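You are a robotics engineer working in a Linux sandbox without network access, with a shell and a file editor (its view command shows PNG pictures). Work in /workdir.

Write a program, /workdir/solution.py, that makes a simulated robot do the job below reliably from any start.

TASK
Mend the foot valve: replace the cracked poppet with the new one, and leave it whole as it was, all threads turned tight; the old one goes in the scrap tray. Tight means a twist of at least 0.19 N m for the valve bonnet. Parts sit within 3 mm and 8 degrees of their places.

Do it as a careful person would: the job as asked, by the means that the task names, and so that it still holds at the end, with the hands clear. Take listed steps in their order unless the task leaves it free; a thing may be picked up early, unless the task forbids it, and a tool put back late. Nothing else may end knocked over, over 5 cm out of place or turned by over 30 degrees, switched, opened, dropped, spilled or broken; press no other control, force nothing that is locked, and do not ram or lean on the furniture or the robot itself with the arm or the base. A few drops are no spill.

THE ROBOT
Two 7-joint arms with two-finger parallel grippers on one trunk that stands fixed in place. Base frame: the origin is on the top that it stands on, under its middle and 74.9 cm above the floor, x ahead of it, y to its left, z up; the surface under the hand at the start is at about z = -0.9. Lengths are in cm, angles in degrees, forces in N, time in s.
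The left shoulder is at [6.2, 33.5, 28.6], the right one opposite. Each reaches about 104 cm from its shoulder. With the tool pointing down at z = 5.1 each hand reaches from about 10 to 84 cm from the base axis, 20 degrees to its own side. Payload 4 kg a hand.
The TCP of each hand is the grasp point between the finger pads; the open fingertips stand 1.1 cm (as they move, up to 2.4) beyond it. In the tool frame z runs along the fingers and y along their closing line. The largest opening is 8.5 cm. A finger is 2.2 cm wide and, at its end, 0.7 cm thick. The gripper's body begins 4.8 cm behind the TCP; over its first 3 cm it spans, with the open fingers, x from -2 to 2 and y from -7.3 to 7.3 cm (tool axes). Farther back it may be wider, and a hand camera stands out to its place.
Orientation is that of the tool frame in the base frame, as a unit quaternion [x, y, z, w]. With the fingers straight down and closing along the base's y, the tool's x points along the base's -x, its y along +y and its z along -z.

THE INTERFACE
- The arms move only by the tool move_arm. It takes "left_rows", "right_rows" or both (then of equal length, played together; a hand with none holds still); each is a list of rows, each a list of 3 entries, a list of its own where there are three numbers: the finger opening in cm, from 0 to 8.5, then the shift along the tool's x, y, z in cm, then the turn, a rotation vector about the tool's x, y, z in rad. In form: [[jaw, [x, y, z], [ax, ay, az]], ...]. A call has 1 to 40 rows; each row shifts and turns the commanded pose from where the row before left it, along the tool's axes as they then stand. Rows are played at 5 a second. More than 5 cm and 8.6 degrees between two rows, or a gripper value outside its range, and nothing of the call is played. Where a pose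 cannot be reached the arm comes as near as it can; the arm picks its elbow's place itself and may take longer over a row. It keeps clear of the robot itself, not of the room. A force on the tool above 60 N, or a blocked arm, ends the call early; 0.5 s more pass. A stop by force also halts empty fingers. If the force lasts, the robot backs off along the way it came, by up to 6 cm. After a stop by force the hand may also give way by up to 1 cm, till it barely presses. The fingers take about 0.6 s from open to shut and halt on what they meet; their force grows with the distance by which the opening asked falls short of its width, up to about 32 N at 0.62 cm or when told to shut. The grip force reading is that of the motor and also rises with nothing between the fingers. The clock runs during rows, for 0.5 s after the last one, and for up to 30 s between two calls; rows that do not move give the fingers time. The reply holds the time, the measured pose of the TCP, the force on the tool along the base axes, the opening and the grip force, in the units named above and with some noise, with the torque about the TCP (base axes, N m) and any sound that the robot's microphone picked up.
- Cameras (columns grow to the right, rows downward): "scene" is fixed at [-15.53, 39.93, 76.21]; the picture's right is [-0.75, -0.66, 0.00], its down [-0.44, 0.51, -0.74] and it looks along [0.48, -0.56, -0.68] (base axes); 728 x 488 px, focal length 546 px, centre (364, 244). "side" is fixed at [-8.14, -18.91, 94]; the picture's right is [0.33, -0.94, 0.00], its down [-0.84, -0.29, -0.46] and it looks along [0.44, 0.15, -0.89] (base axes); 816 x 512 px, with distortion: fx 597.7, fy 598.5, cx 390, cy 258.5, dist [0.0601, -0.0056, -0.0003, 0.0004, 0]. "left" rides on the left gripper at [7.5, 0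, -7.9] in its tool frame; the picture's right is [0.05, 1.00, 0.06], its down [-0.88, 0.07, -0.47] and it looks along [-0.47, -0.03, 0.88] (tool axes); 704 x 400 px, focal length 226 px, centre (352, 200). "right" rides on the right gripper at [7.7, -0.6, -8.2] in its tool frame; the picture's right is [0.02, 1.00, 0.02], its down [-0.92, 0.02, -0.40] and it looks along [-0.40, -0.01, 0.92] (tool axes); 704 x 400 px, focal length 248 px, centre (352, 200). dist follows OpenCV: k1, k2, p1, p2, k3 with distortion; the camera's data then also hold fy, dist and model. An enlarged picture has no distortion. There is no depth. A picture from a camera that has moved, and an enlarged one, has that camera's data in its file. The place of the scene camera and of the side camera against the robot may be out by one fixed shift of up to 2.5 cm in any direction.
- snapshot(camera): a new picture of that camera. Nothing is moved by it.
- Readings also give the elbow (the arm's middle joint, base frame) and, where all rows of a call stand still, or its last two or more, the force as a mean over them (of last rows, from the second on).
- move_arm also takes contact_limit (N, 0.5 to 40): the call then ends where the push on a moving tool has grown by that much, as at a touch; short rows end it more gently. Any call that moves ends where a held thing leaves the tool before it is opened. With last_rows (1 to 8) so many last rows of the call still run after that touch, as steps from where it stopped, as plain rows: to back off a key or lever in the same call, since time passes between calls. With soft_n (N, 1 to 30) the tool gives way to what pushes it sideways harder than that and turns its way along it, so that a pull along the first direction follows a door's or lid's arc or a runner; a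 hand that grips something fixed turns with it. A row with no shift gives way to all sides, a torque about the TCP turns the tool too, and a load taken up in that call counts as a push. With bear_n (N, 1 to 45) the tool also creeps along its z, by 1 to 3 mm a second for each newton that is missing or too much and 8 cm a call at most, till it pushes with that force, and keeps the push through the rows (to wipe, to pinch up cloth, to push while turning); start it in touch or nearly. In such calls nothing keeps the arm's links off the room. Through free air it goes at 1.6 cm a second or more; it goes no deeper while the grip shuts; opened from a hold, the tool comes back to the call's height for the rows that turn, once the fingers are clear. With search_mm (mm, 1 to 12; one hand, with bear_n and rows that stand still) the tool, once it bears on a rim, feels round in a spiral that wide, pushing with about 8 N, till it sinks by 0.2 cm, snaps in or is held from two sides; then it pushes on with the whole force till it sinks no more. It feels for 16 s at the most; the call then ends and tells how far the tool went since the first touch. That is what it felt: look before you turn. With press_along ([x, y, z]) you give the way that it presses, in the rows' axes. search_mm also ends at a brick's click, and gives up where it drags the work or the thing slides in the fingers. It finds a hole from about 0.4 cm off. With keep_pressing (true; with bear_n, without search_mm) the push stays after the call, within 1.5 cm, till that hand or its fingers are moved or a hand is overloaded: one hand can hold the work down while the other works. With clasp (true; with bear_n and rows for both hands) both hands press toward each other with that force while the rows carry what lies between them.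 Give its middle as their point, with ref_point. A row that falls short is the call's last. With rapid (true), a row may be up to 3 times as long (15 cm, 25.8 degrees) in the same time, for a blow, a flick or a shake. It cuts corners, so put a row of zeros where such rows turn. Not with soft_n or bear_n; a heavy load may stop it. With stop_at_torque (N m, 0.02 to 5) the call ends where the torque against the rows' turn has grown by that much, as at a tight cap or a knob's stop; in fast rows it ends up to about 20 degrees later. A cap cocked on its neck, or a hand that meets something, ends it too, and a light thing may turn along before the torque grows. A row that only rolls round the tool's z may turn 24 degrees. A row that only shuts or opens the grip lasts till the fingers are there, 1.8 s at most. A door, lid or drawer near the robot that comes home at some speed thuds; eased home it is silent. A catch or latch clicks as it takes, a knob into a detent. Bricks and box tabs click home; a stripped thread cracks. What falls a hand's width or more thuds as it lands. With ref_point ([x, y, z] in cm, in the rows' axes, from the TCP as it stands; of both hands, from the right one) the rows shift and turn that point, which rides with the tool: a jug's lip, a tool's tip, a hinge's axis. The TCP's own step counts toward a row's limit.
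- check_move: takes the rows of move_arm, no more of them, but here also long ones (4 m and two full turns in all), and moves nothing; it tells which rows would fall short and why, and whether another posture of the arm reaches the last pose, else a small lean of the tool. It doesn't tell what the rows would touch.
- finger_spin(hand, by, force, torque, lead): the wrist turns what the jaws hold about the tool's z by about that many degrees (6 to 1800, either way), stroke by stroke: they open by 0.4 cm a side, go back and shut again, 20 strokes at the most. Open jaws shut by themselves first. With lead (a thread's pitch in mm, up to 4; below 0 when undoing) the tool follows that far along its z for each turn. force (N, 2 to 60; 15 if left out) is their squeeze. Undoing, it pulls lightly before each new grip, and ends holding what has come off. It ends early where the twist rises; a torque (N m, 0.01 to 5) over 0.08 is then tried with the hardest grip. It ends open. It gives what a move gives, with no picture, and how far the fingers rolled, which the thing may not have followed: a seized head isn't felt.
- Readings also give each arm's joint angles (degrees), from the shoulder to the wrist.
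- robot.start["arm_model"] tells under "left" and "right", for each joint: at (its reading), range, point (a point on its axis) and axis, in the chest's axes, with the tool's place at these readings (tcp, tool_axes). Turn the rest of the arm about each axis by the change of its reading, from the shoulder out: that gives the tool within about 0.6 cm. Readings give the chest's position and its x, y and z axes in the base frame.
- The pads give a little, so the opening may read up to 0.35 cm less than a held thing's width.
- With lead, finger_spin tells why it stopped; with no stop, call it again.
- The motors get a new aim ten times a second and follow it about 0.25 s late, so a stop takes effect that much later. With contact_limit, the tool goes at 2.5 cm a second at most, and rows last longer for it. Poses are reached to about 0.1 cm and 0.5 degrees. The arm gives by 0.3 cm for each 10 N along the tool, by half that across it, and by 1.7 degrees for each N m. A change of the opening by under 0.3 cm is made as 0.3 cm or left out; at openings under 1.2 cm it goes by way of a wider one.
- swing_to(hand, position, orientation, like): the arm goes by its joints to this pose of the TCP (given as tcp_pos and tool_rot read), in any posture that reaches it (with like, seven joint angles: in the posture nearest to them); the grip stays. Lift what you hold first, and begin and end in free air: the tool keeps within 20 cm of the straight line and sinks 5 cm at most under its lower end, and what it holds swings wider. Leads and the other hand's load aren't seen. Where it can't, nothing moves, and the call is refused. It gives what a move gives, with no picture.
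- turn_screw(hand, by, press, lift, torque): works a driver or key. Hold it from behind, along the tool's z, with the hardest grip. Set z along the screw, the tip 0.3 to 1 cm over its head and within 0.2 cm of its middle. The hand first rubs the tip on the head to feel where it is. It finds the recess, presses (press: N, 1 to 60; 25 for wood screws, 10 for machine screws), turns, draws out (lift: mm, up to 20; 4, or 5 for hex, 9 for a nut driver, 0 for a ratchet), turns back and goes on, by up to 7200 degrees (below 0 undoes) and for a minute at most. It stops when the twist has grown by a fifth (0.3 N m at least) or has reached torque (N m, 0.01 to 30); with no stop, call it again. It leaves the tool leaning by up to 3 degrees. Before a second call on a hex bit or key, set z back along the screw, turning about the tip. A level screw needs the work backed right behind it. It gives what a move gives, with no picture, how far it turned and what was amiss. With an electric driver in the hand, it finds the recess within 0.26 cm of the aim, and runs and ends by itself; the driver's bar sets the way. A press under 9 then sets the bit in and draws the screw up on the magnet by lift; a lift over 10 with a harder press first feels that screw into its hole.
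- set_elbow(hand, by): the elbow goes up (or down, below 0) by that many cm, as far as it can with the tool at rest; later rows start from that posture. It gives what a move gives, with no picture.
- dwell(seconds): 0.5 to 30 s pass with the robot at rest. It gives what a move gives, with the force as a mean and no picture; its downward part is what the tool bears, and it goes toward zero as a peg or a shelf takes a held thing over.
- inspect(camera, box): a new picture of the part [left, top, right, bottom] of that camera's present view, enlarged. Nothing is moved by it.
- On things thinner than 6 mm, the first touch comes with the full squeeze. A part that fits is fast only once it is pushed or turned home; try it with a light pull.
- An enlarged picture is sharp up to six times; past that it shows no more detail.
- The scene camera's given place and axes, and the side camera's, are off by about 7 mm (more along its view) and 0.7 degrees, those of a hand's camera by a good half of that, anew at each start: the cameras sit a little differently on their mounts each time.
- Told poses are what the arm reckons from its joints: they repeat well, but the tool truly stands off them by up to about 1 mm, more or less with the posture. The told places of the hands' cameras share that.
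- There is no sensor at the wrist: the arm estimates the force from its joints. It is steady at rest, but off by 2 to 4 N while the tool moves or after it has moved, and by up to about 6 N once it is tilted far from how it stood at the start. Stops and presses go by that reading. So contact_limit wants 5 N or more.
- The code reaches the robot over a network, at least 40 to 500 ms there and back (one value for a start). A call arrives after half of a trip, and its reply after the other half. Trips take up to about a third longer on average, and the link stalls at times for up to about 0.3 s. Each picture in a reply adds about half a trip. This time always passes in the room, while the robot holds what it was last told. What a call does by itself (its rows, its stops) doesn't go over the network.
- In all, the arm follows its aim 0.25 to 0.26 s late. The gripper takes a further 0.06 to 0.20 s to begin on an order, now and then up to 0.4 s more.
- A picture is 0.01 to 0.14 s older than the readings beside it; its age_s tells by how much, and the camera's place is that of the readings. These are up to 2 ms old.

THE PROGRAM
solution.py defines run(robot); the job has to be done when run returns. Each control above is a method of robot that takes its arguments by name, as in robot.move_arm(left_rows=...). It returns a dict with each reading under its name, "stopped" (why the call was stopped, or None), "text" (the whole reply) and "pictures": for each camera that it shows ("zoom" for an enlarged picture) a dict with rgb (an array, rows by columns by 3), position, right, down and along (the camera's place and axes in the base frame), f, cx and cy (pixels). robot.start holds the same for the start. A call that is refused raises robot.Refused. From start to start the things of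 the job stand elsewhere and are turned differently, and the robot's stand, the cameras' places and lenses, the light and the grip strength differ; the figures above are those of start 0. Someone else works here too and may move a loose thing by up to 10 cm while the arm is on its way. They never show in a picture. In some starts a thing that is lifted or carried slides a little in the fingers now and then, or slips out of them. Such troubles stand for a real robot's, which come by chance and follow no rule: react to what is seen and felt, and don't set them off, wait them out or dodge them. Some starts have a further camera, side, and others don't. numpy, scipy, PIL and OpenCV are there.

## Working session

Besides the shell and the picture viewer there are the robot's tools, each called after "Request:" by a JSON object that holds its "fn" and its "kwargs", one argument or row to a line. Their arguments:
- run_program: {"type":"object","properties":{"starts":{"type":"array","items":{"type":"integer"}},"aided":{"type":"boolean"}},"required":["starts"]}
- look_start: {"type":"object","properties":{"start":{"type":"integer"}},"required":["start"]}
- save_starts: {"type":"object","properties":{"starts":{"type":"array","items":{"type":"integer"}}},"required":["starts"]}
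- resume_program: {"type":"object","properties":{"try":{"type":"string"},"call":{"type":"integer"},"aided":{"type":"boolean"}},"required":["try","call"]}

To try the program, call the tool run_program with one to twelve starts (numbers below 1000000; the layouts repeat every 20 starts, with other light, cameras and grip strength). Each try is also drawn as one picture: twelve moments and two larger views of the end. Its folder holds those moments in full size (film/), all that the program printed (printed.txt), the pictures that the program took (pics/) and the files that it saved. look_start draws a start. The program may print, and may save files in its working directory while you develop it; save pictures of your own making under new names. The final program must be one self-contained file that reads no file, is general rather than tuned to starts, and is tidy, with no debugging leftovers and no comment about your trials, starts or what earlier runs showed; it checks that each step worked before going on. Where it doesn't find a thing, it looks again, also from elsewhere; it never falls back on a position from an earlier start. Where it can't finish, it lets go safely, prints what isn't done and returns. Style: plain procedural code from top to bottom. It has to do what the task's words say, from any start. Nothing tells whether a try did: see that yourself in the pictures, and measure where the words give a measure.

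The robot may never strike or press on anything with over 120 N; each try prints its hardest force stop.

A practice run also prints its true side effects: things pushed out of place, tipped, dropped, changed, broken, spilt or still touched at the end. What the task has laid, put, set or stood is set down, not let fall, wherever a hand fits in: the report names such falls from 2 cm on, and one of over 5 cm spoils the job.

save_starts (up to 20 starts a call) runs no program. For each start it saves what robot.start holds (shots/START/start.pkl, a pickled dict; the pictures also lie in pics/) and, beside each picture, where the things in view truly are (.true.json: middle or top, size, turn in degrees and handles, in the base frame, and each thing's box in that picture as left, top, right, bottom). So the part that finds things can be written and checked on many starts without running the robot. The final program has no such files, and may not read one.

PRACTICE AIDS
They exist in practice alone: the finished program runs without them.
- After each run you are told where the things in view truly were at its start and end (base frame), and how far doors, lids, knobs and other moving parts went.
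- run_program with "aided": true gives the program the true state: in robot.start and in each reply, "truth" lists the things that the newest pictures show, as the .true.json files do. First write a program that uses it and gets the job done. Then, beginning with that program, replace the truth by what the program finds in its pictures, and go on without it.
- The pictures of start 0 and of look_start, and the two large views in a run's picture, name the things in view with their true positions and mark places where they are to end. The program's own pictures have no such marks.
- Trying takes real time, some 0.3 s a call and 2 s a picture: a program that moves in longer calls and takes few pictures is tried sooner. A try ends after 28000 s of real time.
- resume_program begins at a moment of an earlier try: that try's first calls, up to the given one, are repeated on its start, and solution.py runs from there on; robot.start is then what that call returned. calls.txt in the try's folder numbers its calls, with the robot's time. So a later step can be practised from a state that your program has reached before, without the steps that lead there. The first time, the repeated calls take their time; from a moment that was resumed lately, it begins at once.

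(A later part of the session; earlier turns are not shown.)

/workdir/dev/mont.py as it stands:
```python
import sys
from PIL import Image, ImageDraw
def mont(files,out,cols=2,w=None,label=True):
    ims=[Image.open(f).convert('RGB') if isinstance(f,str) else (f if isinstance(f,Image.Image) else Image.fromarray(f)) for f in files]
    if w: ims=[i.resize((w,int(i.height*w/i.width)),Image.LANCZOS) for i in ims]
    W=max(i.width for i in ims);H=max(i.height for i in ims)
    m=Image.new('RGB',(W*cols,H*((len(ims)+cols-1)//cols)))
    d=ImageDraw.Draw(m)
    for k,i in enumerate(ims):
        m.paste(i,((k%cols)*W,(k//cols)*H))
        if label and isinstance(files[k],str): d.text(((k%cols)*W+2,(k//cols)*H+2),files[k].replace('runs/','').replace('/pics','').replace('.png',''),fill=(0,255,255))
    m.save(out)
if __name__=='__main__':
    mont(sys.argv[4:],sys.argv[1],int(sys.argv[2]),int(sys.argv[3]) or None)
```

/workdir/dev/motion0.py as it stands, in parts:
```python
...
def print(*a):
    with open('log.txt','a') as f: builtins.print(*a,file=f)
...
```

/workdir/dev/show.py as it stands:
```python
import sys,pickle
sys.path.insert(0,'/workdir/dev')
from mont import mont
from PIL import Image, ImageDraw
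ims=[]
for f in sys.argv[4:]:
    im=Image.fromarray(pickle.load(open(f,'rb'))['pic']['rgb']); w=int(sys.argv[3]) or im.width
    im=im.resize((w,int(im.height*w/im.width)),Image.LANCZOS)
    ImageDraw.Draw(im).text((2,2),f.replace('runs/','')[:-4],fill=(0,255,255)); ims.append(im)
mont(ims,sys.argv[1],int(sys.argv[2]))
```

Request:
{"fn": "run_program", "kwargs": {
  "starts": [9],
  "aided": true
}}

```text
start 9: the program ran to its end; ended at 121 s after 387 calls; force stops 0; side effects: none; picture: runs/010_start9/film.png
truly, at the start (base frame, cm): new poppet middle [23.9, -22.9, 2.9], turned -103.0 degrees; stem guide middle [15.2, -26.3, 9.1], turned -94.0 degrees; valve bonnet middle [15.2, -26.3, 9.1], turned -94.0 degrees; cracked poppet middle [15.2, -26.3, 6.4], turned -94.0 degrees; scrap tray top [20.2, -5.0, -0.2], turned -93.0 degrees; check valve carton middle [49.4, 14.8, 5.5], turned -152.0 degrees; leaflet middle [46.3, -28.0, 13.0], turned -87.0 degrees; scrap tray middle [20.2, -5.0, 0.9], turned -93.0 degrees; float arm carton middle [46.4, -67.8, 5.5], turned -104.0 degrees; poppet block middle [26.2, -37.9, 2.8], turned -80.0 degrees
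truly, at the end (base frame, cm): new poppet middle [23.9, -22.9, 2.9], turned -103.0 degrees; stem guide middle [15.2, -26.3, 9.1], turned -94.0 degrees; valve bonnet middle [15.2, -26.3, 9.1], turned -94.0 degrees; cracked poppet middle [15.2, -26.3, 6.4], turned -94.0 degrees; scrap tray top [20.2, -5.0, -0.2], turned -93.0 degrees; scrap tray middle [20.2, -5.0, 0.9], turned -93.0 degrees; check valve carton middle [49.4, 14.8, 5.5], turned -152.0 degrees; leaflet middle [46.3, -28.0, 13.0], turned -87.0 degrees; float arm carton middle [46.4, -67.8, 5.5], turned -104.0 degrees; suction hose coil middle [31.7, 34.3, 2.8], turned 31.0 degrees; coupling carton middle [26.5, -90.9, 5.5], turned -74.0 degrees
```

```bash
cd /workdir; d=$(ls -d runs/* | tail -1); grep -v '^go' $d/log.txt | sed 's/ F \[.*g [0-9.]*//' | cut -c1-250
```

```text
swing t 11.2 p [37.92, -30.0, 42.01] j [14, 0, 9, 85, 0, 94, -4] []
swing t 19.1 p [37.99, 29.96, 42.06] j [13, 0, 8, 84, 0, 94, -4] []
swing t 26.1 p [12.29, -60.25, 35.65] j [35, -29, 70, 100, 29, 99, 0] []
[15.2, -26.3, 13.5] away 36 t0 ...###... t-7 ...###... t-15 ..#####..
[15.2, -26.3, 7.5] away 36 t0 ...###... t-7 ...####.. t-15 ..#####..
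[12.4, -26.7, 6] away 44 t0 ......... t-7 ......... t-15 ...###...
swing t 46.9 p [5.21, -70.19, 28.26] j [36, -55, 69, 99, 50, 100, 0] []
[15.2, -26.3, 13.5] away 36 t0 ...###... t-7 ...###... t-15 ..#####..
[15.2, -26.3, 7.5] away 36 t0 ...###... t-7 ...####.. t-15 ..#####..
[12.4, -26.7, 6] away 44 t0 ......... t-7 ......... t-15 ...###...
swing t 70.7 p [30.88, -67.12, 41.04] j [-51, 14, 3, 70, 0, 94, 0] []
[15.2, -26.3, 13.5] away 36 t0 ......... t-7 ...###... t-15 ..#####..
[15.2, -26.3, 7.5] away 36 t0 ......... t-7 ...####.. t-15 ..#####..
[12.4, -26.7, 6] away 44 t0 ......... t-7 ......... t-15 ...###...
[10.4, 2.4, 6.5] away 12 t0 ######### t-7 ######### t-15 #########
[5.1, -9.3, 2.3] away -61 t0 ..#####.# t-7 ....###.# t-15 ....###..
[14.3, 4.2, 13] away 16 t0 ######### t-7 ######### t-15 #########
[14.3, 4.2, 7.5] away 16 t0 ######### t-7 ######### t-15 #######.#
[8, 0, 2.3] away 0 t0 ...###... t-7 ...###... t-15 ...###...
```

```bash
cd /workdir
python3 dev/show.py /tmp/m.png 4 400 $(ls runs/009*/v002_pads.pkl runs/009*/v007_pads.pkl | head -16)
```

```text
(no output)
```

View /tmp/m.png

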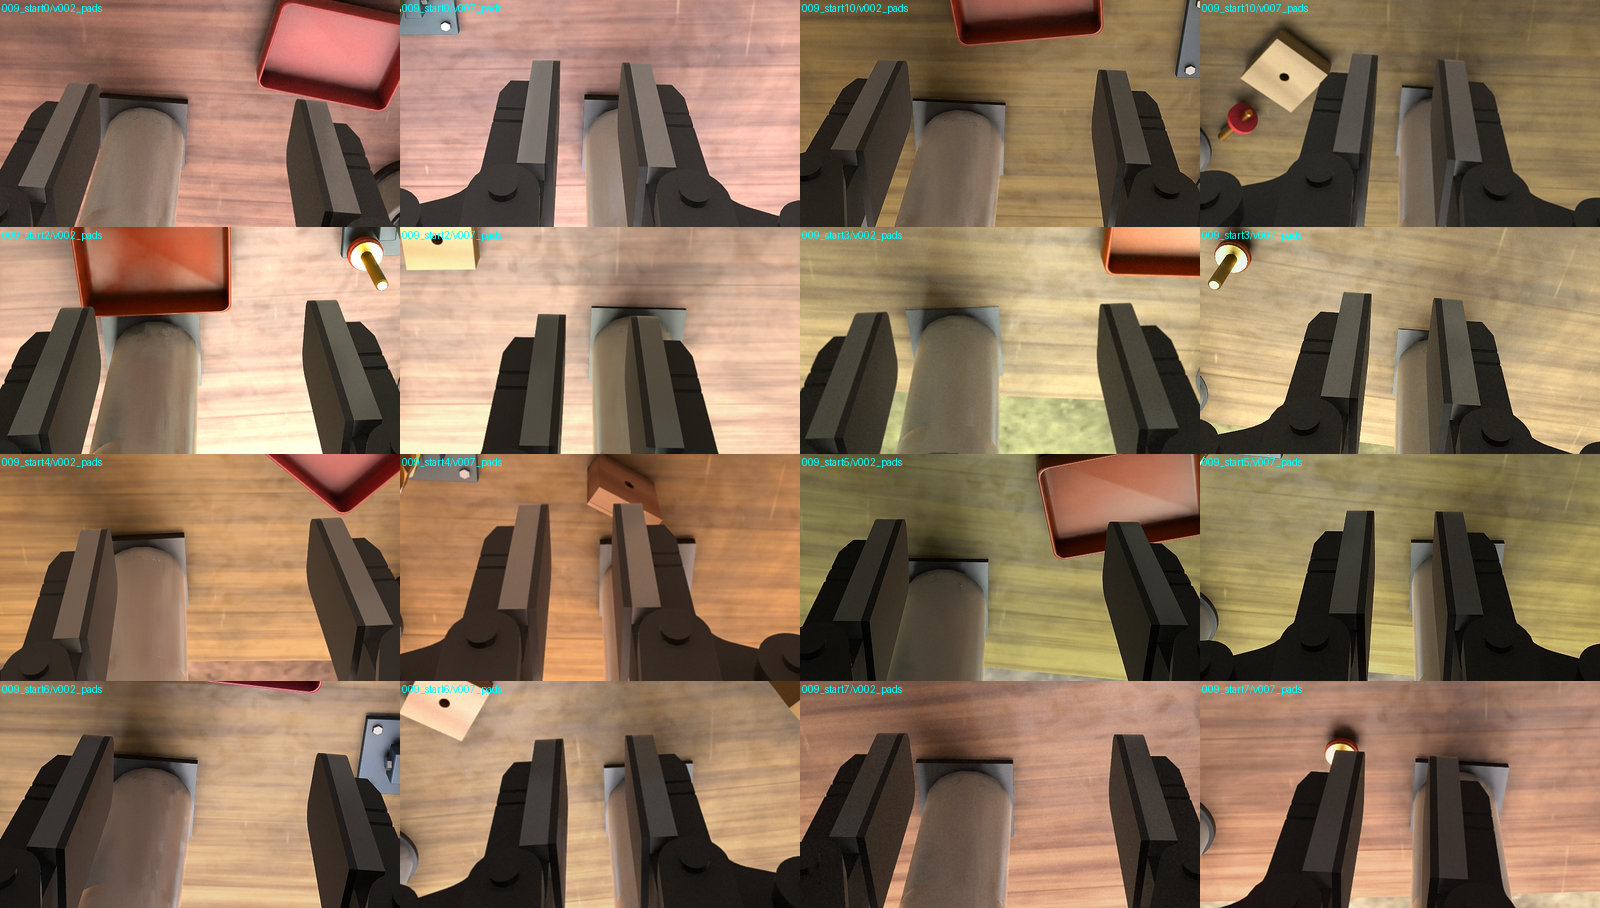

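```bash
cd /workdir; cat > dev/vis0.py <<'EOF'
import numpy as np, cv2, pickle, glob, sys
from types import SimpleNamespace as NS
from scipy.spatial.transform import Rotation as Rot
sys.path.insert(0,'/workdir/dev')
from mont import mont
UP=np.array([0,0,1.])
def tip(o): return 2.41 - 5.715 + np.sqrt(5.715**2-(o/2-0.6)**2)
def load(f):
    d=pickle.load(open(f,'rb')); p=d['pic']; h=d['cam']
    v=NS(pos=np.array(p['position']),axes=np.array([p['right'],p['down'],p['along']]),f=p['f'],centre=np.array([p['cx'],p['cy']])-0.5,rgb=p['rgb'],hand=h,truth=d['truth'],file=f)
    v.tone=cv2.GaussianBlur(np.log(p['rgb'].astype(np.float32)+25),(0,0),1.0)
    if h in('left','right'):
        r=d['r']; v.tcp=np.array(r[h+'_tcp_pos']); v.tool=Rot.from_quat(r[h+'_tool_rot']).as_matrix(); v.opening=r[h+'_opening']
    return v
def tr(v,name):
    for x in v.truth:
        if x['name']==name and 'centre' in x: return x
def corrected(v,e):
    w=NS(**vars(v)); w.pos=v.pos+e[:3]@v.axes; w.axes=Rot.from_rotvec(e[3:6]).as_matrix()@v.axes; return w
def project(v,P):
    c=(P-v.pos)@v.axes.T
    return v.centre+v.f*c[...,:2]/np.maximum(c[...,2:],0.1)
def sample(img,uv):
    uv=uv.astype(np.float32)
    return cv2.remap(img,uv[...,0],uv[...,1],cv2.INTER_LINEAR,borderMode=cv2.BORDER_REPLICATE)
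def inside(v,uv,m=3):
    H,W=v.rgb.shape[:2]; return (uv[...,0]>m)&(uv[...,1]>m)&(uv[...,0]<W-1-m)&(uv[...,1]<H-1-m)
def normals(v,P,T):
    uv=project(v,P); t=project(v,P+0.01*T)-uv; t/=np.linalg.norm(t,axis=-1,keepdims=True)+1e-9
    return uv,np.stack([t[...,1],-t[...,0]],-1)
def nearest_edges(v,uv,n,reach,sign=None):
    offs=np.arange(-reach-1.5,reach+1.51,0.5); t=n[:,::-1]*[1,-1]
    prof=sum(sample(v.tone,uv[:,None]+offs[:,None]*n[:,None]+k*t[:,None]) for k in(-2,0,2))/3
    d=prof[:,2:]-prof[:,:-2]; g=np.linalg.norm(d,axis=2)
    if sign is not None: g=g*(sign[:,None]*d.sum(2)>=0)
    a,b,c=g[:,:-2],g[:,1:-1],g[:,2:]; o=offs[2:-2]
    k=np.argmax((b>=a)*(b>c)*np.sqrt(b)*np.exp(-0.7*(o/reach)**2),1); i=np.arange(len(k))
    a,b,c=a[i,k],b[i,k],c[i,k]; ok=(b>=a)&(b>c)&inside(v,uv)
    return o[k]+np.clip(0.25*(a-c)/np.minimum(a-2*b+c,-1e-9),-.3,.3), ok*b**2/(b**2+0.03**2)
def fit(model,x0,spread,reaches,prior=None):
    x=np.array(x0,float); spread=np.array(spread,float); prior=x.copy() if prior is None else np.array(prior,float)
    for reach in reaches:
        m=model(x); un=[normals(v,P,T) for v,P,T,s in m]
        ob=[nearest_edges(v,uv,n,reach,s) for (v,P,T,s),(uv,n) in zip(m,un)]
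        uv,n,off,w=[np.concatenate(a) for a in (*zip(*un),*zip(*ob))]
        J=np.stack([((np.concatenate([project(v,P) for v,P,T,s in model(x+1e-3*d)])-uv)*n).sum(1)/1e-3 for d in np.diag(spread)],1)
        step=np.zeros(len(x)); sc=max(0.5,reach/4)
        for it in range(6):
            ww=w/(1+((off-J@step)/sc)**2)**2/sc**2/4
            step=np.linalg.solve((J.T*ww)@J+np.eye(len(x)),J.T@(ww*off)+(prior-x)/spread)
        x+=step*spread
    res=off-J@step
    return x,np.mean(w*(abs(res)<1.2)),res,w
def ring(c,r,n=60):
    a=np.arange(n)*2*np.pi/n; d=np.c_[np.cos(a),np.sin(a),0*a]
    return np.array(c)+r*d,np.cross(UP,d)
def draw(v,Ps,scale=1):
    im=cv2.resize(v.rgb,None,fx=scale,fy=scale,interpolation=cv2.INTER_CUBIC)
    for P in Ps:
        for u in (project(v,P)+.5)*scale-.5:
            if abs(u).max()<1e4: cv2.circle(im,(int(u[0]*16),int(u[1]*16)),14,(0,255,0),-1,cv2.LINE_AA,4)
    return im
EOF
cat > dev/cal1.py <<'EOF'
from vis0 import *
G=np.array([1.1,0.13,0.75,-3.75,-0.25,0.0,0.0])
def pads(v,G=G):
    xs,yi,yo,zb,zt,k1,k2=G; P=[];T=[];S=[]
    o=v.opening; z0=tip(o)+k1*(o-3)/2
    for s in(-1,1):
        def seg(a,b,n,sg):
            a=np.array([xs,s*(o/2+a[0]+k2*(a[1]+2)),z0+a[1]]);b=np.array([xs,s*(o/2+b[0]+k2*(b[1]+2)),z0+b[1]])
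            for t in (np.arange(n)+.5)/n: P.append(a+(b-a)*t);T.append(s*(b-a));S.append(sg)
        seg((yi,zb+.1),(yi,zt-.3),20,1); seg((yo,zt-1.2),(yo,zb+.1),14,1); seg((yo,zt-.2),(yo,zt-1.0),4,0)
        seg((yo-.08,zb),(yi+.08,zb),8,1); seg((yi+.08,zt),(yo-.08,zt),8,0)
    return v.tcp+np.array(P)@v.tool.T,np.array(T)@v.tool.T,-np.array(S)
def coarse(vs):
    g=np.stack(np.meshgrid(np.arange(-1.3,1.31,.05),np.arange(-1.3,1.31,.05),np.arange(-2.2,2.21,.1)),-1).reshape(-1,3)
    sc=0
    for v in vs:
        P,T,S=pads(v); P,T,S=P[::3],T[::3],S[::3]; uv,n=normals(v,P,T)
        gray=cv2.GaussianBlur(v.tone.mean(2),(0,0),2.0); gr=np.dstack(np.gradient(gray)[::-1]); gr=gr/np.sqrt((gr**2).sum(2,keepdims=True)+0.015**2)
        out=[]
        for c in np.array_split(g,8):
            d=(sample(gr.astype(np.float32),project(v,P[None]-(c@v.axes)[:,None]))*n).sum(2)
            out.append(np.where(S==0,abs(d),d*S).mean(1))
        sc=sc+np.concatenate(out)/len(vs)
    return g[np.argmax(sc)],sc.max()
if __name__=='__main__':
    out={};ims=[]
    for d in sorted(glob.glob('runs/00[89]_*')):
        for h,fs in(('left',(2,3)),('right',(6,7))):
            vs=[load(f'{d}/v{i:03d}_pads.pkl') for i in fs]
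            t,sc=coarse(vs); M=[pads(v) for v in vs]
            e,q,res,w=fit(lambda e:[(corrected(v,e),*m) for v,m in zip(vs,M)],np.r_[t,0,0,0],[.5,.5,.8,.008,.008,.008],[10,6,4,3,2],prior=np.zeros(6))
            print(d,h,t.round(2),round(sc,2),e[:3].round(2),np.degrees(e[3:]).round(2),round(q,2)); out[d,h]=e
            ims.append(draw(corrected(vs[0],e),[M[0][0]]))
    pickle.dump(out,open('/tmp/cal1.pkl','wb')); mont(ims[:4],'/tmp/m.png',2)
EOF
python3 dev/cal1.py
```

```text
runs/008_start1 left [-0.1   0.05 -0.6 ] 0.66 [-0.11  0.2  -0.6 ] [-0.71 -0.29 -0.3 ] 0.44
runs/008_start1 right [ 0.2  0.1 -0.3] 0.63 [ 0.21  0.16 -0.17] [ 0.04 -0.12 -0.35] 0.5
runs/009_start0 left [ 0.15 -0.5  -0.5 ] 0.67 [ 0.06 -0.45 -0.49] [-0.25 -0.23  0.04] 0.61
runs/009_start0 right [0.15 0.1  0.1 ] 0.6 [ 0.14  0.08 -0.05] [-0.11 -0.05  0.11] 0.37
runs/009_start10 left [ 0.15  0.2  -1.1 ] 0.66 [ 0.15  0.23 -1.08] [-0.21 -0.25 -0.09] 0.58
runs/009_start10 right [-0.2   0.15 -0.6 ] 0.67 [-0.17  0.22 -0.65] [-0.52  0.24 -0.39] 0.62
runs/009_start2 left [ 0.  -0.1  0.2] 0.65 [ 0.   -0.18  0.03] [ 0.05 -0.12 -0.16] 0.47
runs/009_start2 right [ 0.05 -0.6   0.3 ] 0.6 [ 0.12 -0.55  0.29] [-0.32  0.03 -0.19] 0.48
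runs/009_start3 left [ 0.2 -0.2  0.3] 0.69 [ 0.17 -0.09  0.29] [-0.6  -0.3   0.19] 0.53
runs/009_start3 right [-0.05  0.    0.1 ] 0.6 [-0.11  0.09  0.14] [-0.61 -0.23 -0.1 ] 0.42
runs/009_start4 left [-0.3  -0.05 -0.6 ] 0.66 [-0.27  0.16 -0.59] [-1.08 -0.1  -0.25] 0.6
runs/009_start4 right [0.35 0.35 0.3 ] 0.63 [0.3  0.37 0.35] [-0.16  0.01  0.05] 0.43
runs/009_start5 left [-0.2  0.1 -0.4] 0.62 [-0.26  0.08 -0.46] [-0.04 -0.38 -0.07] 0.5
runs/009_start5 right [-0.15  0.15 -0.3 ] 0.65 [-0.18  0.24 -0.29] [-0.4   0.07  0.17] 0.64
runs/009_start6 left [-0.3   0.15 -0.2 ] 0.61 [-0.34  0.1  -0.35] [-0.02 -0.15  0.06] 0.34
runs/009_start6 right [0.1 0.3 0.2] 0.62 [0.1  0.36 0.11] [-0.51 -0.21 -0.34] 0.41
runs/009_start7 left [-0.15  0.45 -0.3 ] 0.62 [-0.22  0.6  -0.35] [-0.91 -0.14 -0.05] 0.63
runs/009_start7 right [ 0.15 -0.2   0.5 ] 0.6 [ 0.15 -0.17  0.4 ] [-0.43 -0.08 -0.02] 0.38
runs/009_start8 left [-0.25  0.6  -0.2 ] 0.67 [-0.21  0.63 -0.36] [-0.31  0.17  0.01] 0.47
runs/009_start8 right [-0.45 -0.3  -0.2 ] 0.67 [-0.41 -0.14 -0.3 ] [-0.92  0.01 -0.22] 0.5
runs/009_start9 left [ 0.15 -0.3  -0.7 ] 0.59 [ 0.13 -0.13 -0.67] [-0.82 -0.07  0.55] 0.61
runs/009_start9 right [ 0.25 -0.2   0.1 ] 0.67 [ 0.2  -0.25  0.02] [ 0.08 -0.2   0.15] 0.47
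```

View /tmp/m.png

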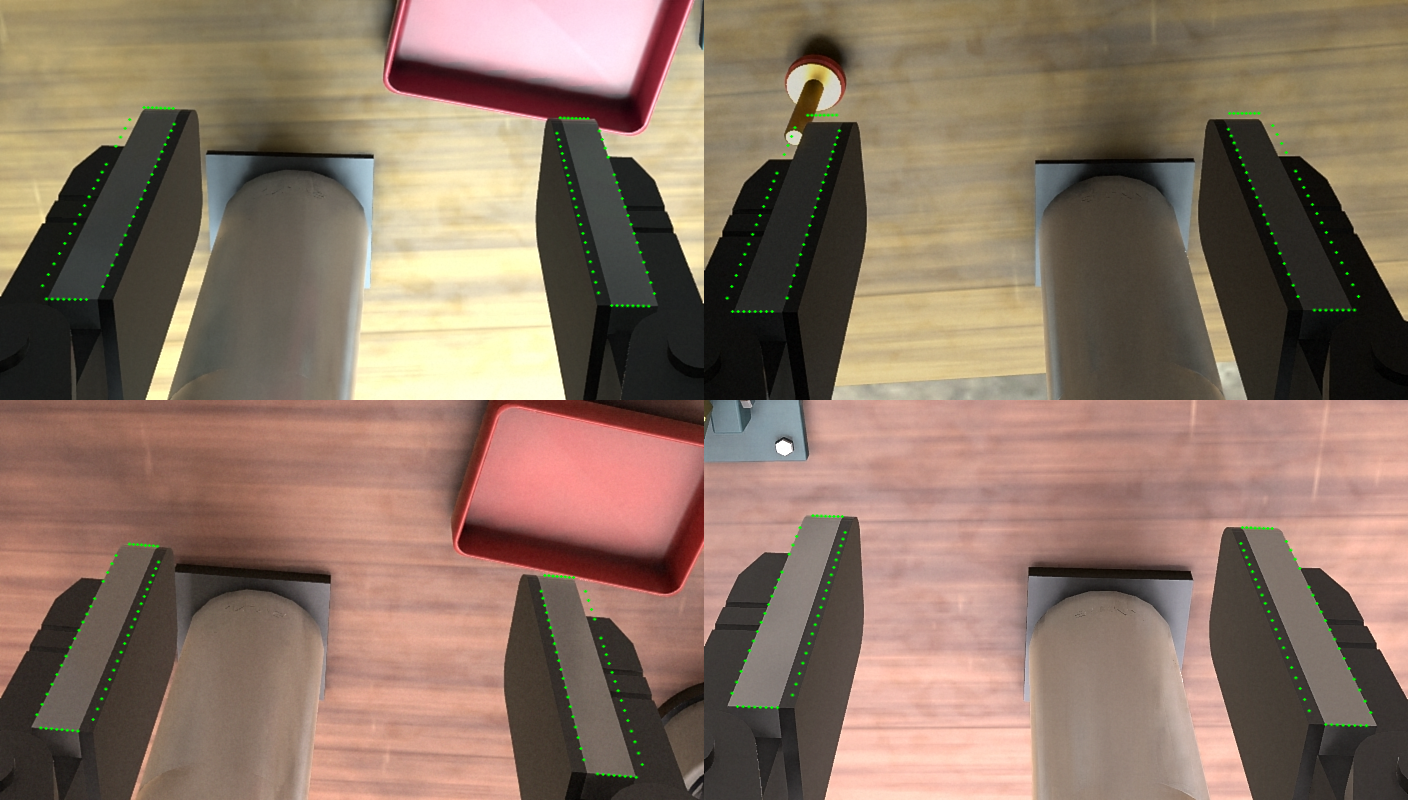

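```bash
cd /workdir; cat > dev/cal2.py <<'EOF'
from vis0 import *
import cal1
from cal1 import pads,coarse
cal1.G[:]=[1.1,0.2,0.72,-3.75,-0.25,0,0]
R=[]
for d in sorted(glob.glob('runs/00[89]_*')):
    if d.endswith('start9'): continue
    ns=[load(f) for f in sorted(glob.glob(d+'/v*_neck.pkl'))]; h=ns[0].hand
    vs=[load(f'{d}/v{i:03d}_pads.pkl') for i in dict(left=(2,3),right=(6,7))[h]]
    b=[tr(v,'valve bonnet') for v in ns if tr(v,'valve bonnet')][0]; C=np.r_[b['centre'][:2],b['foot_top_z'][1]]; s=b['size'][2]/9.7
    t,sc=coarse(vs)
    x,q,res,w=fit(lambda x:[(corrected(v,x),*pads(v,x[6:])) for v in vs],np.r_[t,0,0,0,cal1.G],[.5,.5,.8,.005,.005,.005,1e-4,.05,.05,1e-4,.1,.03,.01],[10,6,4,3,2])
    e=x[:6]
    y,q2,res,w=fit(lambda y:[(corrected(v,e),*ring(y[:3],y[3]),np.ones(60)) for v in ns],np.r_[C,1.1*s],[.3,.3,.3,.1],[25,15,10,6,4,3,2])
    print(d,h,round(sc,2),e[:3].round(2),np.degrees(e[3:]).round(2),x[6:].round(3),round(q,2),'|',(y[:3]-C).round(2),round(y[3]/s,3),round(q2,2))
    R.append((vs,ns,x,y,C,s))
pickle.dump(R,open('/tmp/cal2.pkl','wb'))
EOF
python3 dev/cal2.py
```

```text
runs/008_start1 right 0.94 [ 0.24  0.16 -0.23] [-0.12  0.02 -0.51] [ 1.1    0.146  0.646 -3.75  -0.371 -0.005 -0.   ] 0.99 | [-0.07  0.02  0.09] 1.263 0.26
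runs/009_start0 left 0.95 [ 0.11 -0.48 -0.46] [ 0.03 -0.25  0.03] [ 1.10e+00  1.78e-01  6.86e-01 -3.75e+00 -3.02e-01 -5.00e-03  1.00e-03] 0.95 | [-0.13 -0.07 -0.11] 1.249 0.23
runs/009_start10 right 0.96 [-0.13  0.14 -0.65] [-0.01  0.19 -0.35] [ 1.10e+00  1.86e-01  7.02e-01 -3.75e+00 -2.95e-01  7.00e-03 -1.00e-03] 0.82 | [-0.11 -0.05 -0.01] 1.293 0.2
runs/009_start2 right 0.9 [ 0.1  -0.6   0.32] [ 0.02  0.13 -0.25] [ 1.10e+00  1.71e-01  6.83e-01 -3.75e+00 -2.73e-01 -3.00e-03 -0.00e+00] 0.79 | [-0.02  0.08 -0.16] 1.307 0.28
runs/009_start3 left 0.97 [ 0.15 -0.14  0.36] [-0.06 -0.15  0.1 ] [ 1.10e+00  1.63e-01  6.75e-01 -3.75e+00 -3.33e-01 -9.00e-03 -1.00e-03] 0.97 | [ 0.02 -0.01  0.09] 1.384 0.54
runs/009_start4 left 0.92 [-0.3   0.02 -0.51] [-0.21 -0.06 -0.32] [ 1.10e+00  1.69e-01  6.77e-01 -3.75e+00 -3.42e-01  2.00e-03 -2.00e-03] 0.97 | [ 0.02 -0.07  0.02] 1.386 0.55
runs/009_start5 left 0.97 [-0.27  0.17 -0.25] [-0.06 -0.45 -0.04] [ 1.1    0.172  0.677 -3.75  -0.339 -0.004 -0.   ] 0.99 | [-0.1   0.05 -0.1 ] 1.32 0.26
runs/009_start6 right 0.92 [0.06 0.31 0.19] [-0.01 -0.16 -0.32] [ 1.1    0.159  0.665 -3.75  -0.356 -0.013  0.   ] 0.99 | [ 0.02 -0.06  0.21] 1.363 0.54
runs/009_start7 right 0.91 [ 0.13 -0.1   0.65] [-0.18 -0.06 -0.01] [ 1.10e+00  1.52e-01  6.55e-01 -3.75e+00 -3.70e-01 -4.00e-03 -2.00e-03] 0.94 | [ 0.02 -0.04  0.06] 1.378 0.45
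runs/009_start8 left 0.96 [-0.25  0.68 -0.14] [-0.15  0.12  0.04] [ 1.10e+00  1.66e-01  6.74e-01 -3.75e+00 -3.55e-01 -4.00e-03 -1.00e-03] 0.99 | [-0.03  0.02 -0.31] 1.164 0.24
```

```bash
cd /workdir; sed -i 's/np.ones(60))/-np.ones(60))/; s/\[1.1,0.2,0.72,-3.75,-0.25,0,0\]/[1.1,0.166,0.674,-3.75,-0.34,-.004,-.001]/; s/x\[6:\].round(3),//' dev/cal2.py; cat >> dev/cal2.py <<'EOF'
np.set_printoptions(suppress=True,linewidth=200)
def model(X):
    G=X[:7]; out=[]
    for i,(vs,ns,x,y,C,s) in enumerate(R):
        e=X[7+10*i:13+10*i]; y=X[13+10*i:17+10*i]
        out+=[(corrected(v,e),*pads(v,G)) for v in vs]+[(corrected(v,e),*ring(y[:3],y[3],16),-np.ones(16)) for v in ns]
    return out
X0=np.concatenate([cal1.G]+[np.r_[x[:6],y] for vs,ns,x,y,C,s in R]); P0=np.concatenate([cal1.G]+[np.r_[np.zeros(6),C,y[3]] for vs,ns,x,y,C,s in R])
sp=np.r_[[.1,.05,.05,.2,.2,.03,.01],[.3,.3,.5,.004,.004,.004,.07,.07,.07,.1]*len(R)]
X,q,res,w=fit(model,X0,sp,[10,8,6,6,6],prior=P0)
print(X[:7].round(3),q)
for i,(vs,ns,x,y,C,s) in enumerate(R):
    e=X[7+10*i:13+10*i]; y=X[13+10*i:17+10*i]
    e2,q,_,_=fit(lambda e:[(corrected(v,e),*pads(v,X[:7])) for v in vs],e,[.3,.3,.5,.004,.004,.004],[6,4,3,2],prior=np.zeros(6))
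    y2,q2,_,_=fit(lambda y:[(corrected(v,e2),*ring(y[:3],y[3]),-np.ones(60)) for v in ns],y,[.3,.3,.3,.1],[15,10,10,10])
    sing=[fit(lambda z:[(corrected(v,e2),*ring(z,y2[3]),-np.ones(60))],y2[:3],[.3,.3,.3],[10,6,4,3])[0]-y2[:3] for v in ns]
    print((e2-e)[:3].round(2),np.degrees(e2-e)[3:].round(2),(y[:3]-C).round(2),round(y[3]/s,3),(y2-y).round(2),np.abs(sing).max(0).round(2))
EOF
python3 dev/cal2.py
```

```text
runs/008_start1 right 0.98 [ 0.24  0.15 -0.22] [-0.07  0.01 -0.51] 0.99 | [-0.   -0.06  0.12] 1.106 0.7
runs/009_start0 left 0.95 [ 0.12 -0.49 -0.45] [ 0.07 -0.24  0.02] 0.95 | [ 0.01  0.04 -0.12] 1.138 0.63
runs/009_start10 right 0.94 [-0.08  0.17 -0.58] [-0.07  0.38 -0.43] 0.98 | [ 0.03 -0.    0.05] 1.126 0.78
runs/009_start2 right 0.87 [ 0.12 -0.56  0.37] [-0.05  0.25 -0.32] 0.9 | [-0.01  0.04 -0.03] 1.131 0.54
runs/009_start3 left 0.97 [ 0.15 -0.14  0.37] [-0.02 -0.16  0.1 ] 0.96 | [ 0.03 -0.02  0.11] 1.125 0.68
runs/009_start4 left 0.95 [-0.3   0.01 -0.5 ] [-0.15 -0.06 -0.32] 0.97 | [ 0.01 -0.07  0.02] 1.126 0.72
runs/009_start5 left 0.97 [-0.27  0.16 -0.25] [-0.01 -0.44 -0.04] 0.99 | [0.04 0.03 0.  ] 1.135 0.83
runs/009_start6 right 0.97 [0.05 0.31 0.19] [ 0.03 -0.17 -0.32] 0.99 | [ 0.02 -0.06  0.22] 1.106 0.61
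runs/009_start7 right 0.95 [ 0.13 -0.11  0.66] [-0.13 -0.06 -0.  ] 0.94 | [-0.01 -0.02  0.05] 1.119 0.5
runs/009_start8 left 0.96 [-0.25  0.67 -0.13] [-0.1   0.12  0.05] 0.99 | [-0.05  0.    0.11] 1.13 0.85
[ 1.116  0.163  0.67  -3.723 -0.318 -0.004 -0.001] 0.8938808
[0.03 0.   0.01] [ 0.01  0.15 -0.09] [-0.01 -0.07  0.01] 1.12 [-0.01  0.    0.   -0.  ] [0.03 0.01 0.05]
[ 0.    0.01 -0.01] [-0.05 -0.01 -0.01] [ 0.01  0.03 -0.1 ] 1.137 [-0.    0.   -0.02  0.  ] [0.06 0.02 0.04]
[-0.02 -0.01 -0.01] [ 0.08 -0.09 -0.02] [ 0.02 -0.    0.04] 1.129 [ 0.   -0.01  0.02  0.  ] [0.03 0.03 0.04]
[ 0.02  0.06 -0.02] [-0.4   0.05 -0.1 ] [ 0.    0.04 -0.01] 1.127 [-0.    0.   -0.06  0.  ] [0.06 0.03 0.06]
[-0.   -0.02  0.01] [ 0.1  -0.01  0.  ] [ 0.02 -0.01  0.05] 1.127 [-0.    0.    0.02 -0.  ] [0.04 0.03 0.05]
[-0.02  0.01  0.  ] [-0.04 -0.12 -0.04] [ 0.01 -0.06 -0.02] 1.125 [-0.   -0.01 -0.01  0.  ] [0.03 0.01 0.02]
[-0.01  0.02 -0.01] [-0.12 -0.05  0.05] [ 0.03  0.04 -0.03] 1.135 [-0.   -0.01 -0.04  0.  ] [0.03 0.04 0.01]
[-0.02 -0.01  0.  ] [ 0.08 -0.11  0.07] [ 0.01 -0.03  0.06] 1.118 [ 0.01 -0.02  0.07 -0.  ] [0.03 0.03 0.07]
[-0.02  0.02  0.  ] [-0.13 -0.11  0.03] [ 0.01 -0.02 -0.03] 1.125 [ 0.01 -0.   -0.01 -0.  ] [0.04 0.02 0.03]
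[ 0.01  0.03 -0.  ] [-0.13  0.02 -0.03] [-0.05  0.01  0.05] 1.131 [ 0.    0.   -0.01  0.  ] [0.02 0.01 0.06]
```

```bash
cd /workdir
d=runs/009_start0; python3 dev/show.py /tmp/m.png 2 0 $(ls $d/v*_{near_newpoppet,seat,put_valvebonnet,over_valvebonnet}.pkl) $(ls $d/v*near_valvespring.pkl | tail -1) $(ls $d/v*near_stemguide.pkl | tail -1)
```

```text
(no output)
```

View /tmp/m.png

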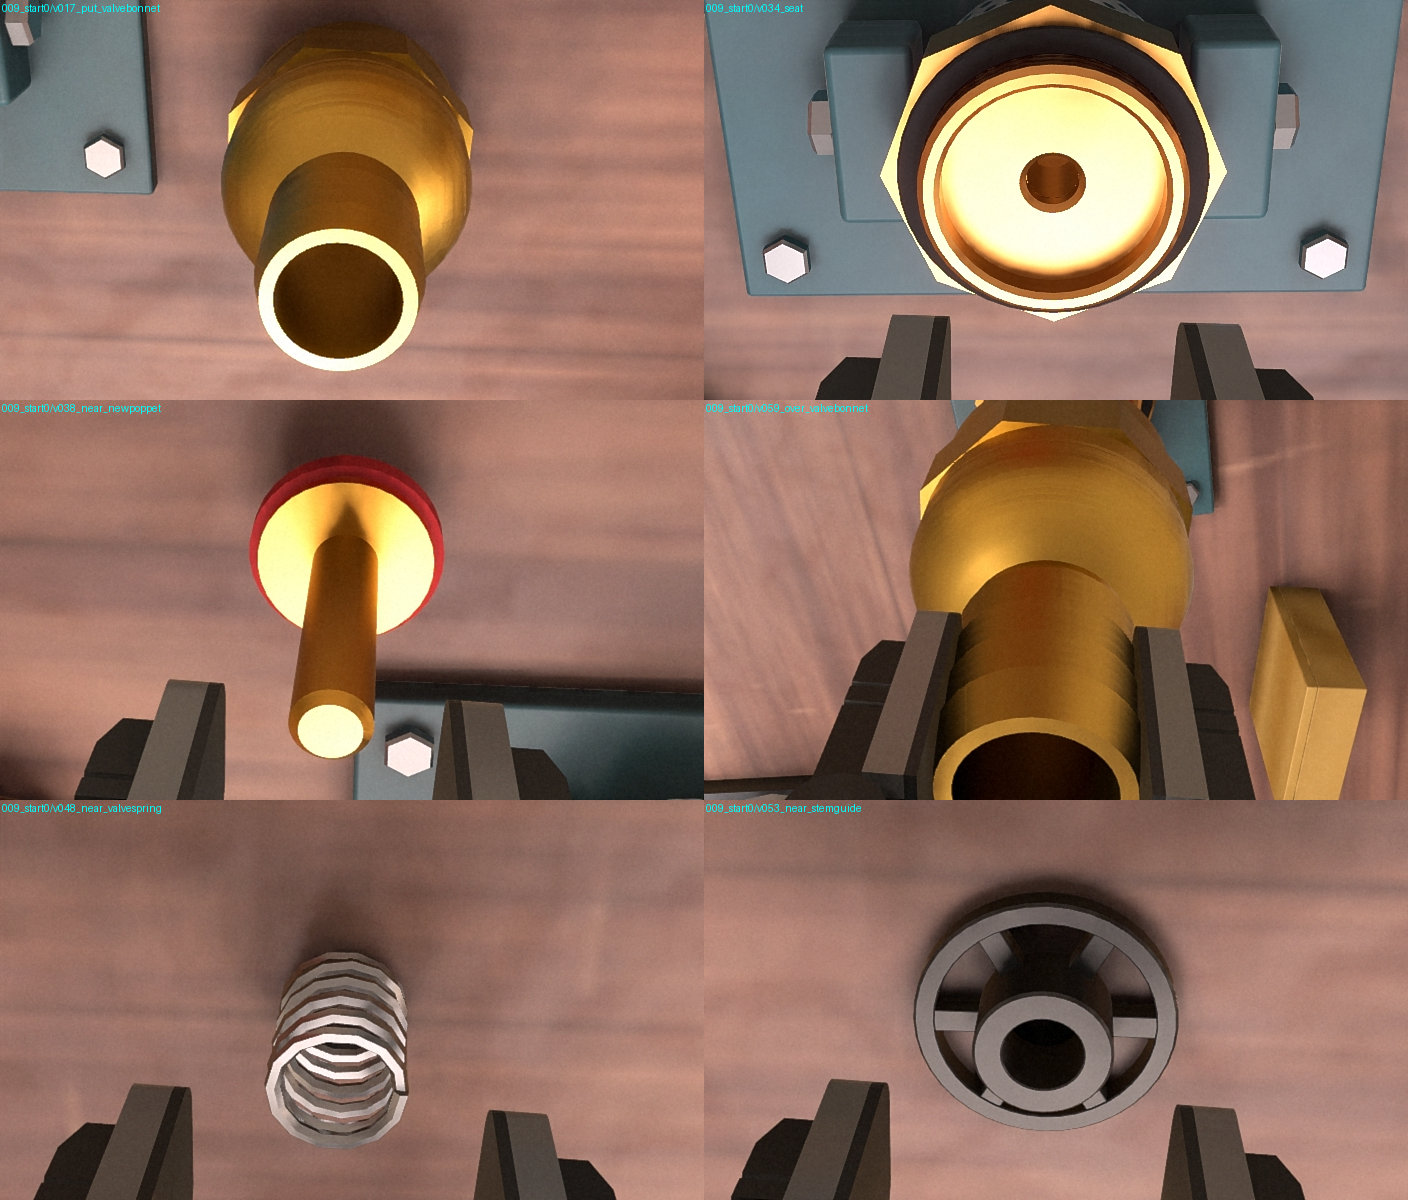

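```bash
cd /workdir; for d in runs/009*; do echo $d $(grep '^touch' $d/log.txt | sed 's/.*err \[\([^]]*\)\].*/\1/' | awk '{print $3}') tilts $(grep '   T' $d/log.txt | sed 's/.*tilt \([0-9]*\).*/\1/' | sort -n | tail -1); done
cat > dev/calall.py <<'EOF'
from vis0 import *
import cal1,os
from cal1 import pads,coarse
cal1.G[:]=[1.11,0.164,0.671,-3.73,-0.32,-.004,-.001]
CAL=pickle.load(open('dev/cal.pkl','rb')) if os.path.exists('dev/cal.pkl') else {}
def cal(d,h):
    if (d,h) not in CAL:
        vs=[load(f'{d}/v{i:03d}_pads.pkl') for i in dict(left=(2,3),right=(6,7))[h]]
        t,sc=coarse(vs); M=[pads(v) for v in vs]
        e,q,res,w=fit(lambda e:[(corrected(v,e),*m) for v,m in zip(vs,M)],np.r_[t,0,0,0],[.3,.3,.5,.004,.004,.004],[10,6,4,3,2],prior=np.zeros(6))
        if q<0.85: print('cal',d,h,sc,q)
        CAL[d,h]=e; pickle.dump(CAL,open('dev/cal.pkl','wb'))
    return CAL[d,h]
def cload(f):
    v=load(f); return corrected(v,cal(os.path.dirname(f),v.hand))
EOF
cat > dev/hough.py <<'EOF'
from calall import *
from scipy.ndimage import maximum_filter
def field(v,sg):
    gx=cv2.Sobel(v.tone,-1,1,0)/8; gy=cv2.Sobel(v.tone,-1,0,1)/8
    J=cv2.GaussianBlur(np.dstack([(gx*gx-gy*gy).sum(2),2*(gx*gy).sum(2),(gx*gx+gy*gy).sum(2)]),(0,0),sg)
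    return J[...,:2]/np.sqrt(J[...,2:]+1e-9)/np.sqrt(J[...,2:]+0.1**2)
for name,pat,H,RM in(('new poppet','near_newpoppet',7.2,1.9),('stem guide','near_stemguide',1.6,2.3),('spring spacer','near_springspacer',1.2,1.6),('valve spring','near_valvespring',2.8,1.2),('valve bonnet','put_valvebonnet',10,3),('valve bonnet','seat',6,3.2)):
    r=np.arange(0.3,RM,0.02); z=np.arange(-.2,H,0.04); acc=0;n=0
    for f in sorted(glob.glob(f'runs/009*/v*_{pat}.pkl')):
        v=cload(f); t=tr(v,name); b=tr(load(os.path.dirname(f)+'/v012_neck.pkl'),'valve bonnet'); s=b['size'][2]/9.7
        if pat=='seat': t=dict(b,foot_top_z=[b['foot_top_z'][0]-4.7*s])
        if not t or 'start9' in f: continue
        C=np.r_[t['centre'][:2],t['foot_top_z'][0]]
        D,T=ring([0,0,0],1,48); P=C+s*(r[None,:,None,None]*D+z[:,None,None,None]*UP); P=P.reshape(-1,48,3)
        uv,nn=normals(v,P,T); F=sample(field(v,0.7),uv)
        acc=acc+((F[...,0]*(nn[...,0]**2-nn[...,1]**2)+F[...,1]*2*nn[...,0]*nn[...,1])*inside(v,uv)).mean(1).reshape(len(z),len(r)); n+=1
    acc/=n; pk=np.argwhere((acc==maximum_filter(acc,5)))
    print(pat,n,[(round(float(r[j]),2),round(float(z[i]),2),round(float(acc[i,j]),2)) for i,j in sorted(pk,key=lambda p:-acc[p[0],p[1]])[:12]])
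EOF
python3 dev/hough.py
```

```text
runs/009_start0 0.23 0.56 0.45 0.47 0.37 0.59 0.55 0.52 0.43 tilts 1
runs/009_start10 0.35 0.55 0.54 0.49 0.48 tilts 1
runs/009_start2 0.39 0.59 0.58 0.47 0.46 0.45 0.49 0.47 tilts 1
runs/009_start3 0.2 0.57 0.51 0.49 0.45 0.57 0.53 0.5 0.51 tilts 1
runs/009_start4 0.27 0.6 0.62 0.46 0.45 0.44 0.53 0.47 0.37 tilts 1
runs/009_start5 0.29 0.62 0.54 0.5 0.49 0.51 0.57 0.46 0.49 tilts 1
runs/009_start6 0.28 0.57 0.53 0.55 0.5 0.53 0.48 0.45 0.45 tilts 1
runs/009_start7 0.24 0.66 0.53 0.53 0.57 0.57 0.49 0.49 0.47 tilts 0
runs/009_start8 0.29 0.58 0.6 0.52 0.48 0.49 0.53 tilts 1
runs/009_start9 tilts 0
cal runs/009_start2 right 0.8867130261345494 0.8354083
near_newpoppet 8 [(0.44, 6.84, 0.7), (1.54, 2.08, 0.65), (1.72, 1.72, 0.57), (0.56, 6.64, 0.53), (0.52, 1.92, 0.39), (0.58, 5.24, 0.2), (0.58, 5.12, 0.2), (0.58, 4.92, 0.19), (0.58, 4.76, 0.19), (0.58, 5.52, 0.18), (0.54, 2.84, 0.18), (0.56, 3.0, 0.18)]
near_stemguide 16 [(0.6, 1.32, 0.75), (1.02, 1.32, 0.66), (2.02, 0.48, 0.61), (1.74, 0.48, 0.55), (1.9, 0.16, 0.48), (2.0, 0.04, 0.48), (0.84, 0.92, 0.45), (1.78, -0.12, 0.36), (1.84, 0.76, 0.33), (1.04, 0.68, 0.24), (1.5, 0.84, 0.21), (1.34, 1.08, 0.16)]
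near_springspacer 17 [(1.32, 0.84, 0.64), (0.6, 0.72, 0.6), (1.52, 0.48, 0.37), (1.34, 0.04, 0.36), (0.46, 0.4, 0.33), (1.1, 0.36, 0.21), (1.02, 0.24, 0.2), (1.52, -0.2, 0.2), (0.78, -0.2, 0.18), (0.3, 0.12, 0.18), (0.98, 0.84, -0.02)]
near_valvespring 17 [(0.8, 2.04, 0.49), (0.98, 2.36, 0.47), (0.9, 1.72, 0.44), (0.96, 1.96, 0.42), (0.86, 2.52, 0.41), (0.98, 1.4, 0.4), (0.96, 0.8, 0.31), (0.66, 1.28, 0.3), (0.84, 1.04, 0.29), (1.02, 0.28, 0.28), (0.72, 0.88, 0.24), (1.16, 0.72, 0.22)]Traceback (most recent call last):
  File "/workdir/dev/hough.py", line 15, in <module>
    uv,nn=normals(v,P,T); F=sample(field(v,0.7),uv)
                            ~~~~~~^^^^^^^^^^^^^^^^^
  File "/workdir/dev/vis0.py", line 25, in sample
    return cv2.remap(img,uv[...,0],uv[...,1],cv2.INTER_LINEAR,borderMode=cv2.BORDER_REPLICATE)
           ~~~~~~~~~^^^^^^^^^^^^^^^^^^^^^^^^^^^^^^^^^^^^^^^^^^^^^^^^^^^^^^^^^^^^^^^^^^^^^^^^^^
cv2.error: OpenCV(4.12.0) /io/opencv/modules/imgproc/src/imgwarp.cpp:1713: error: (-215:Assertion failed) dst.cols < SHRT_MAX && dst.rows < SHRT_MAX && src.cols < SHRT_MAX && src.rows < SHRT_MAX in function 'remap'
```

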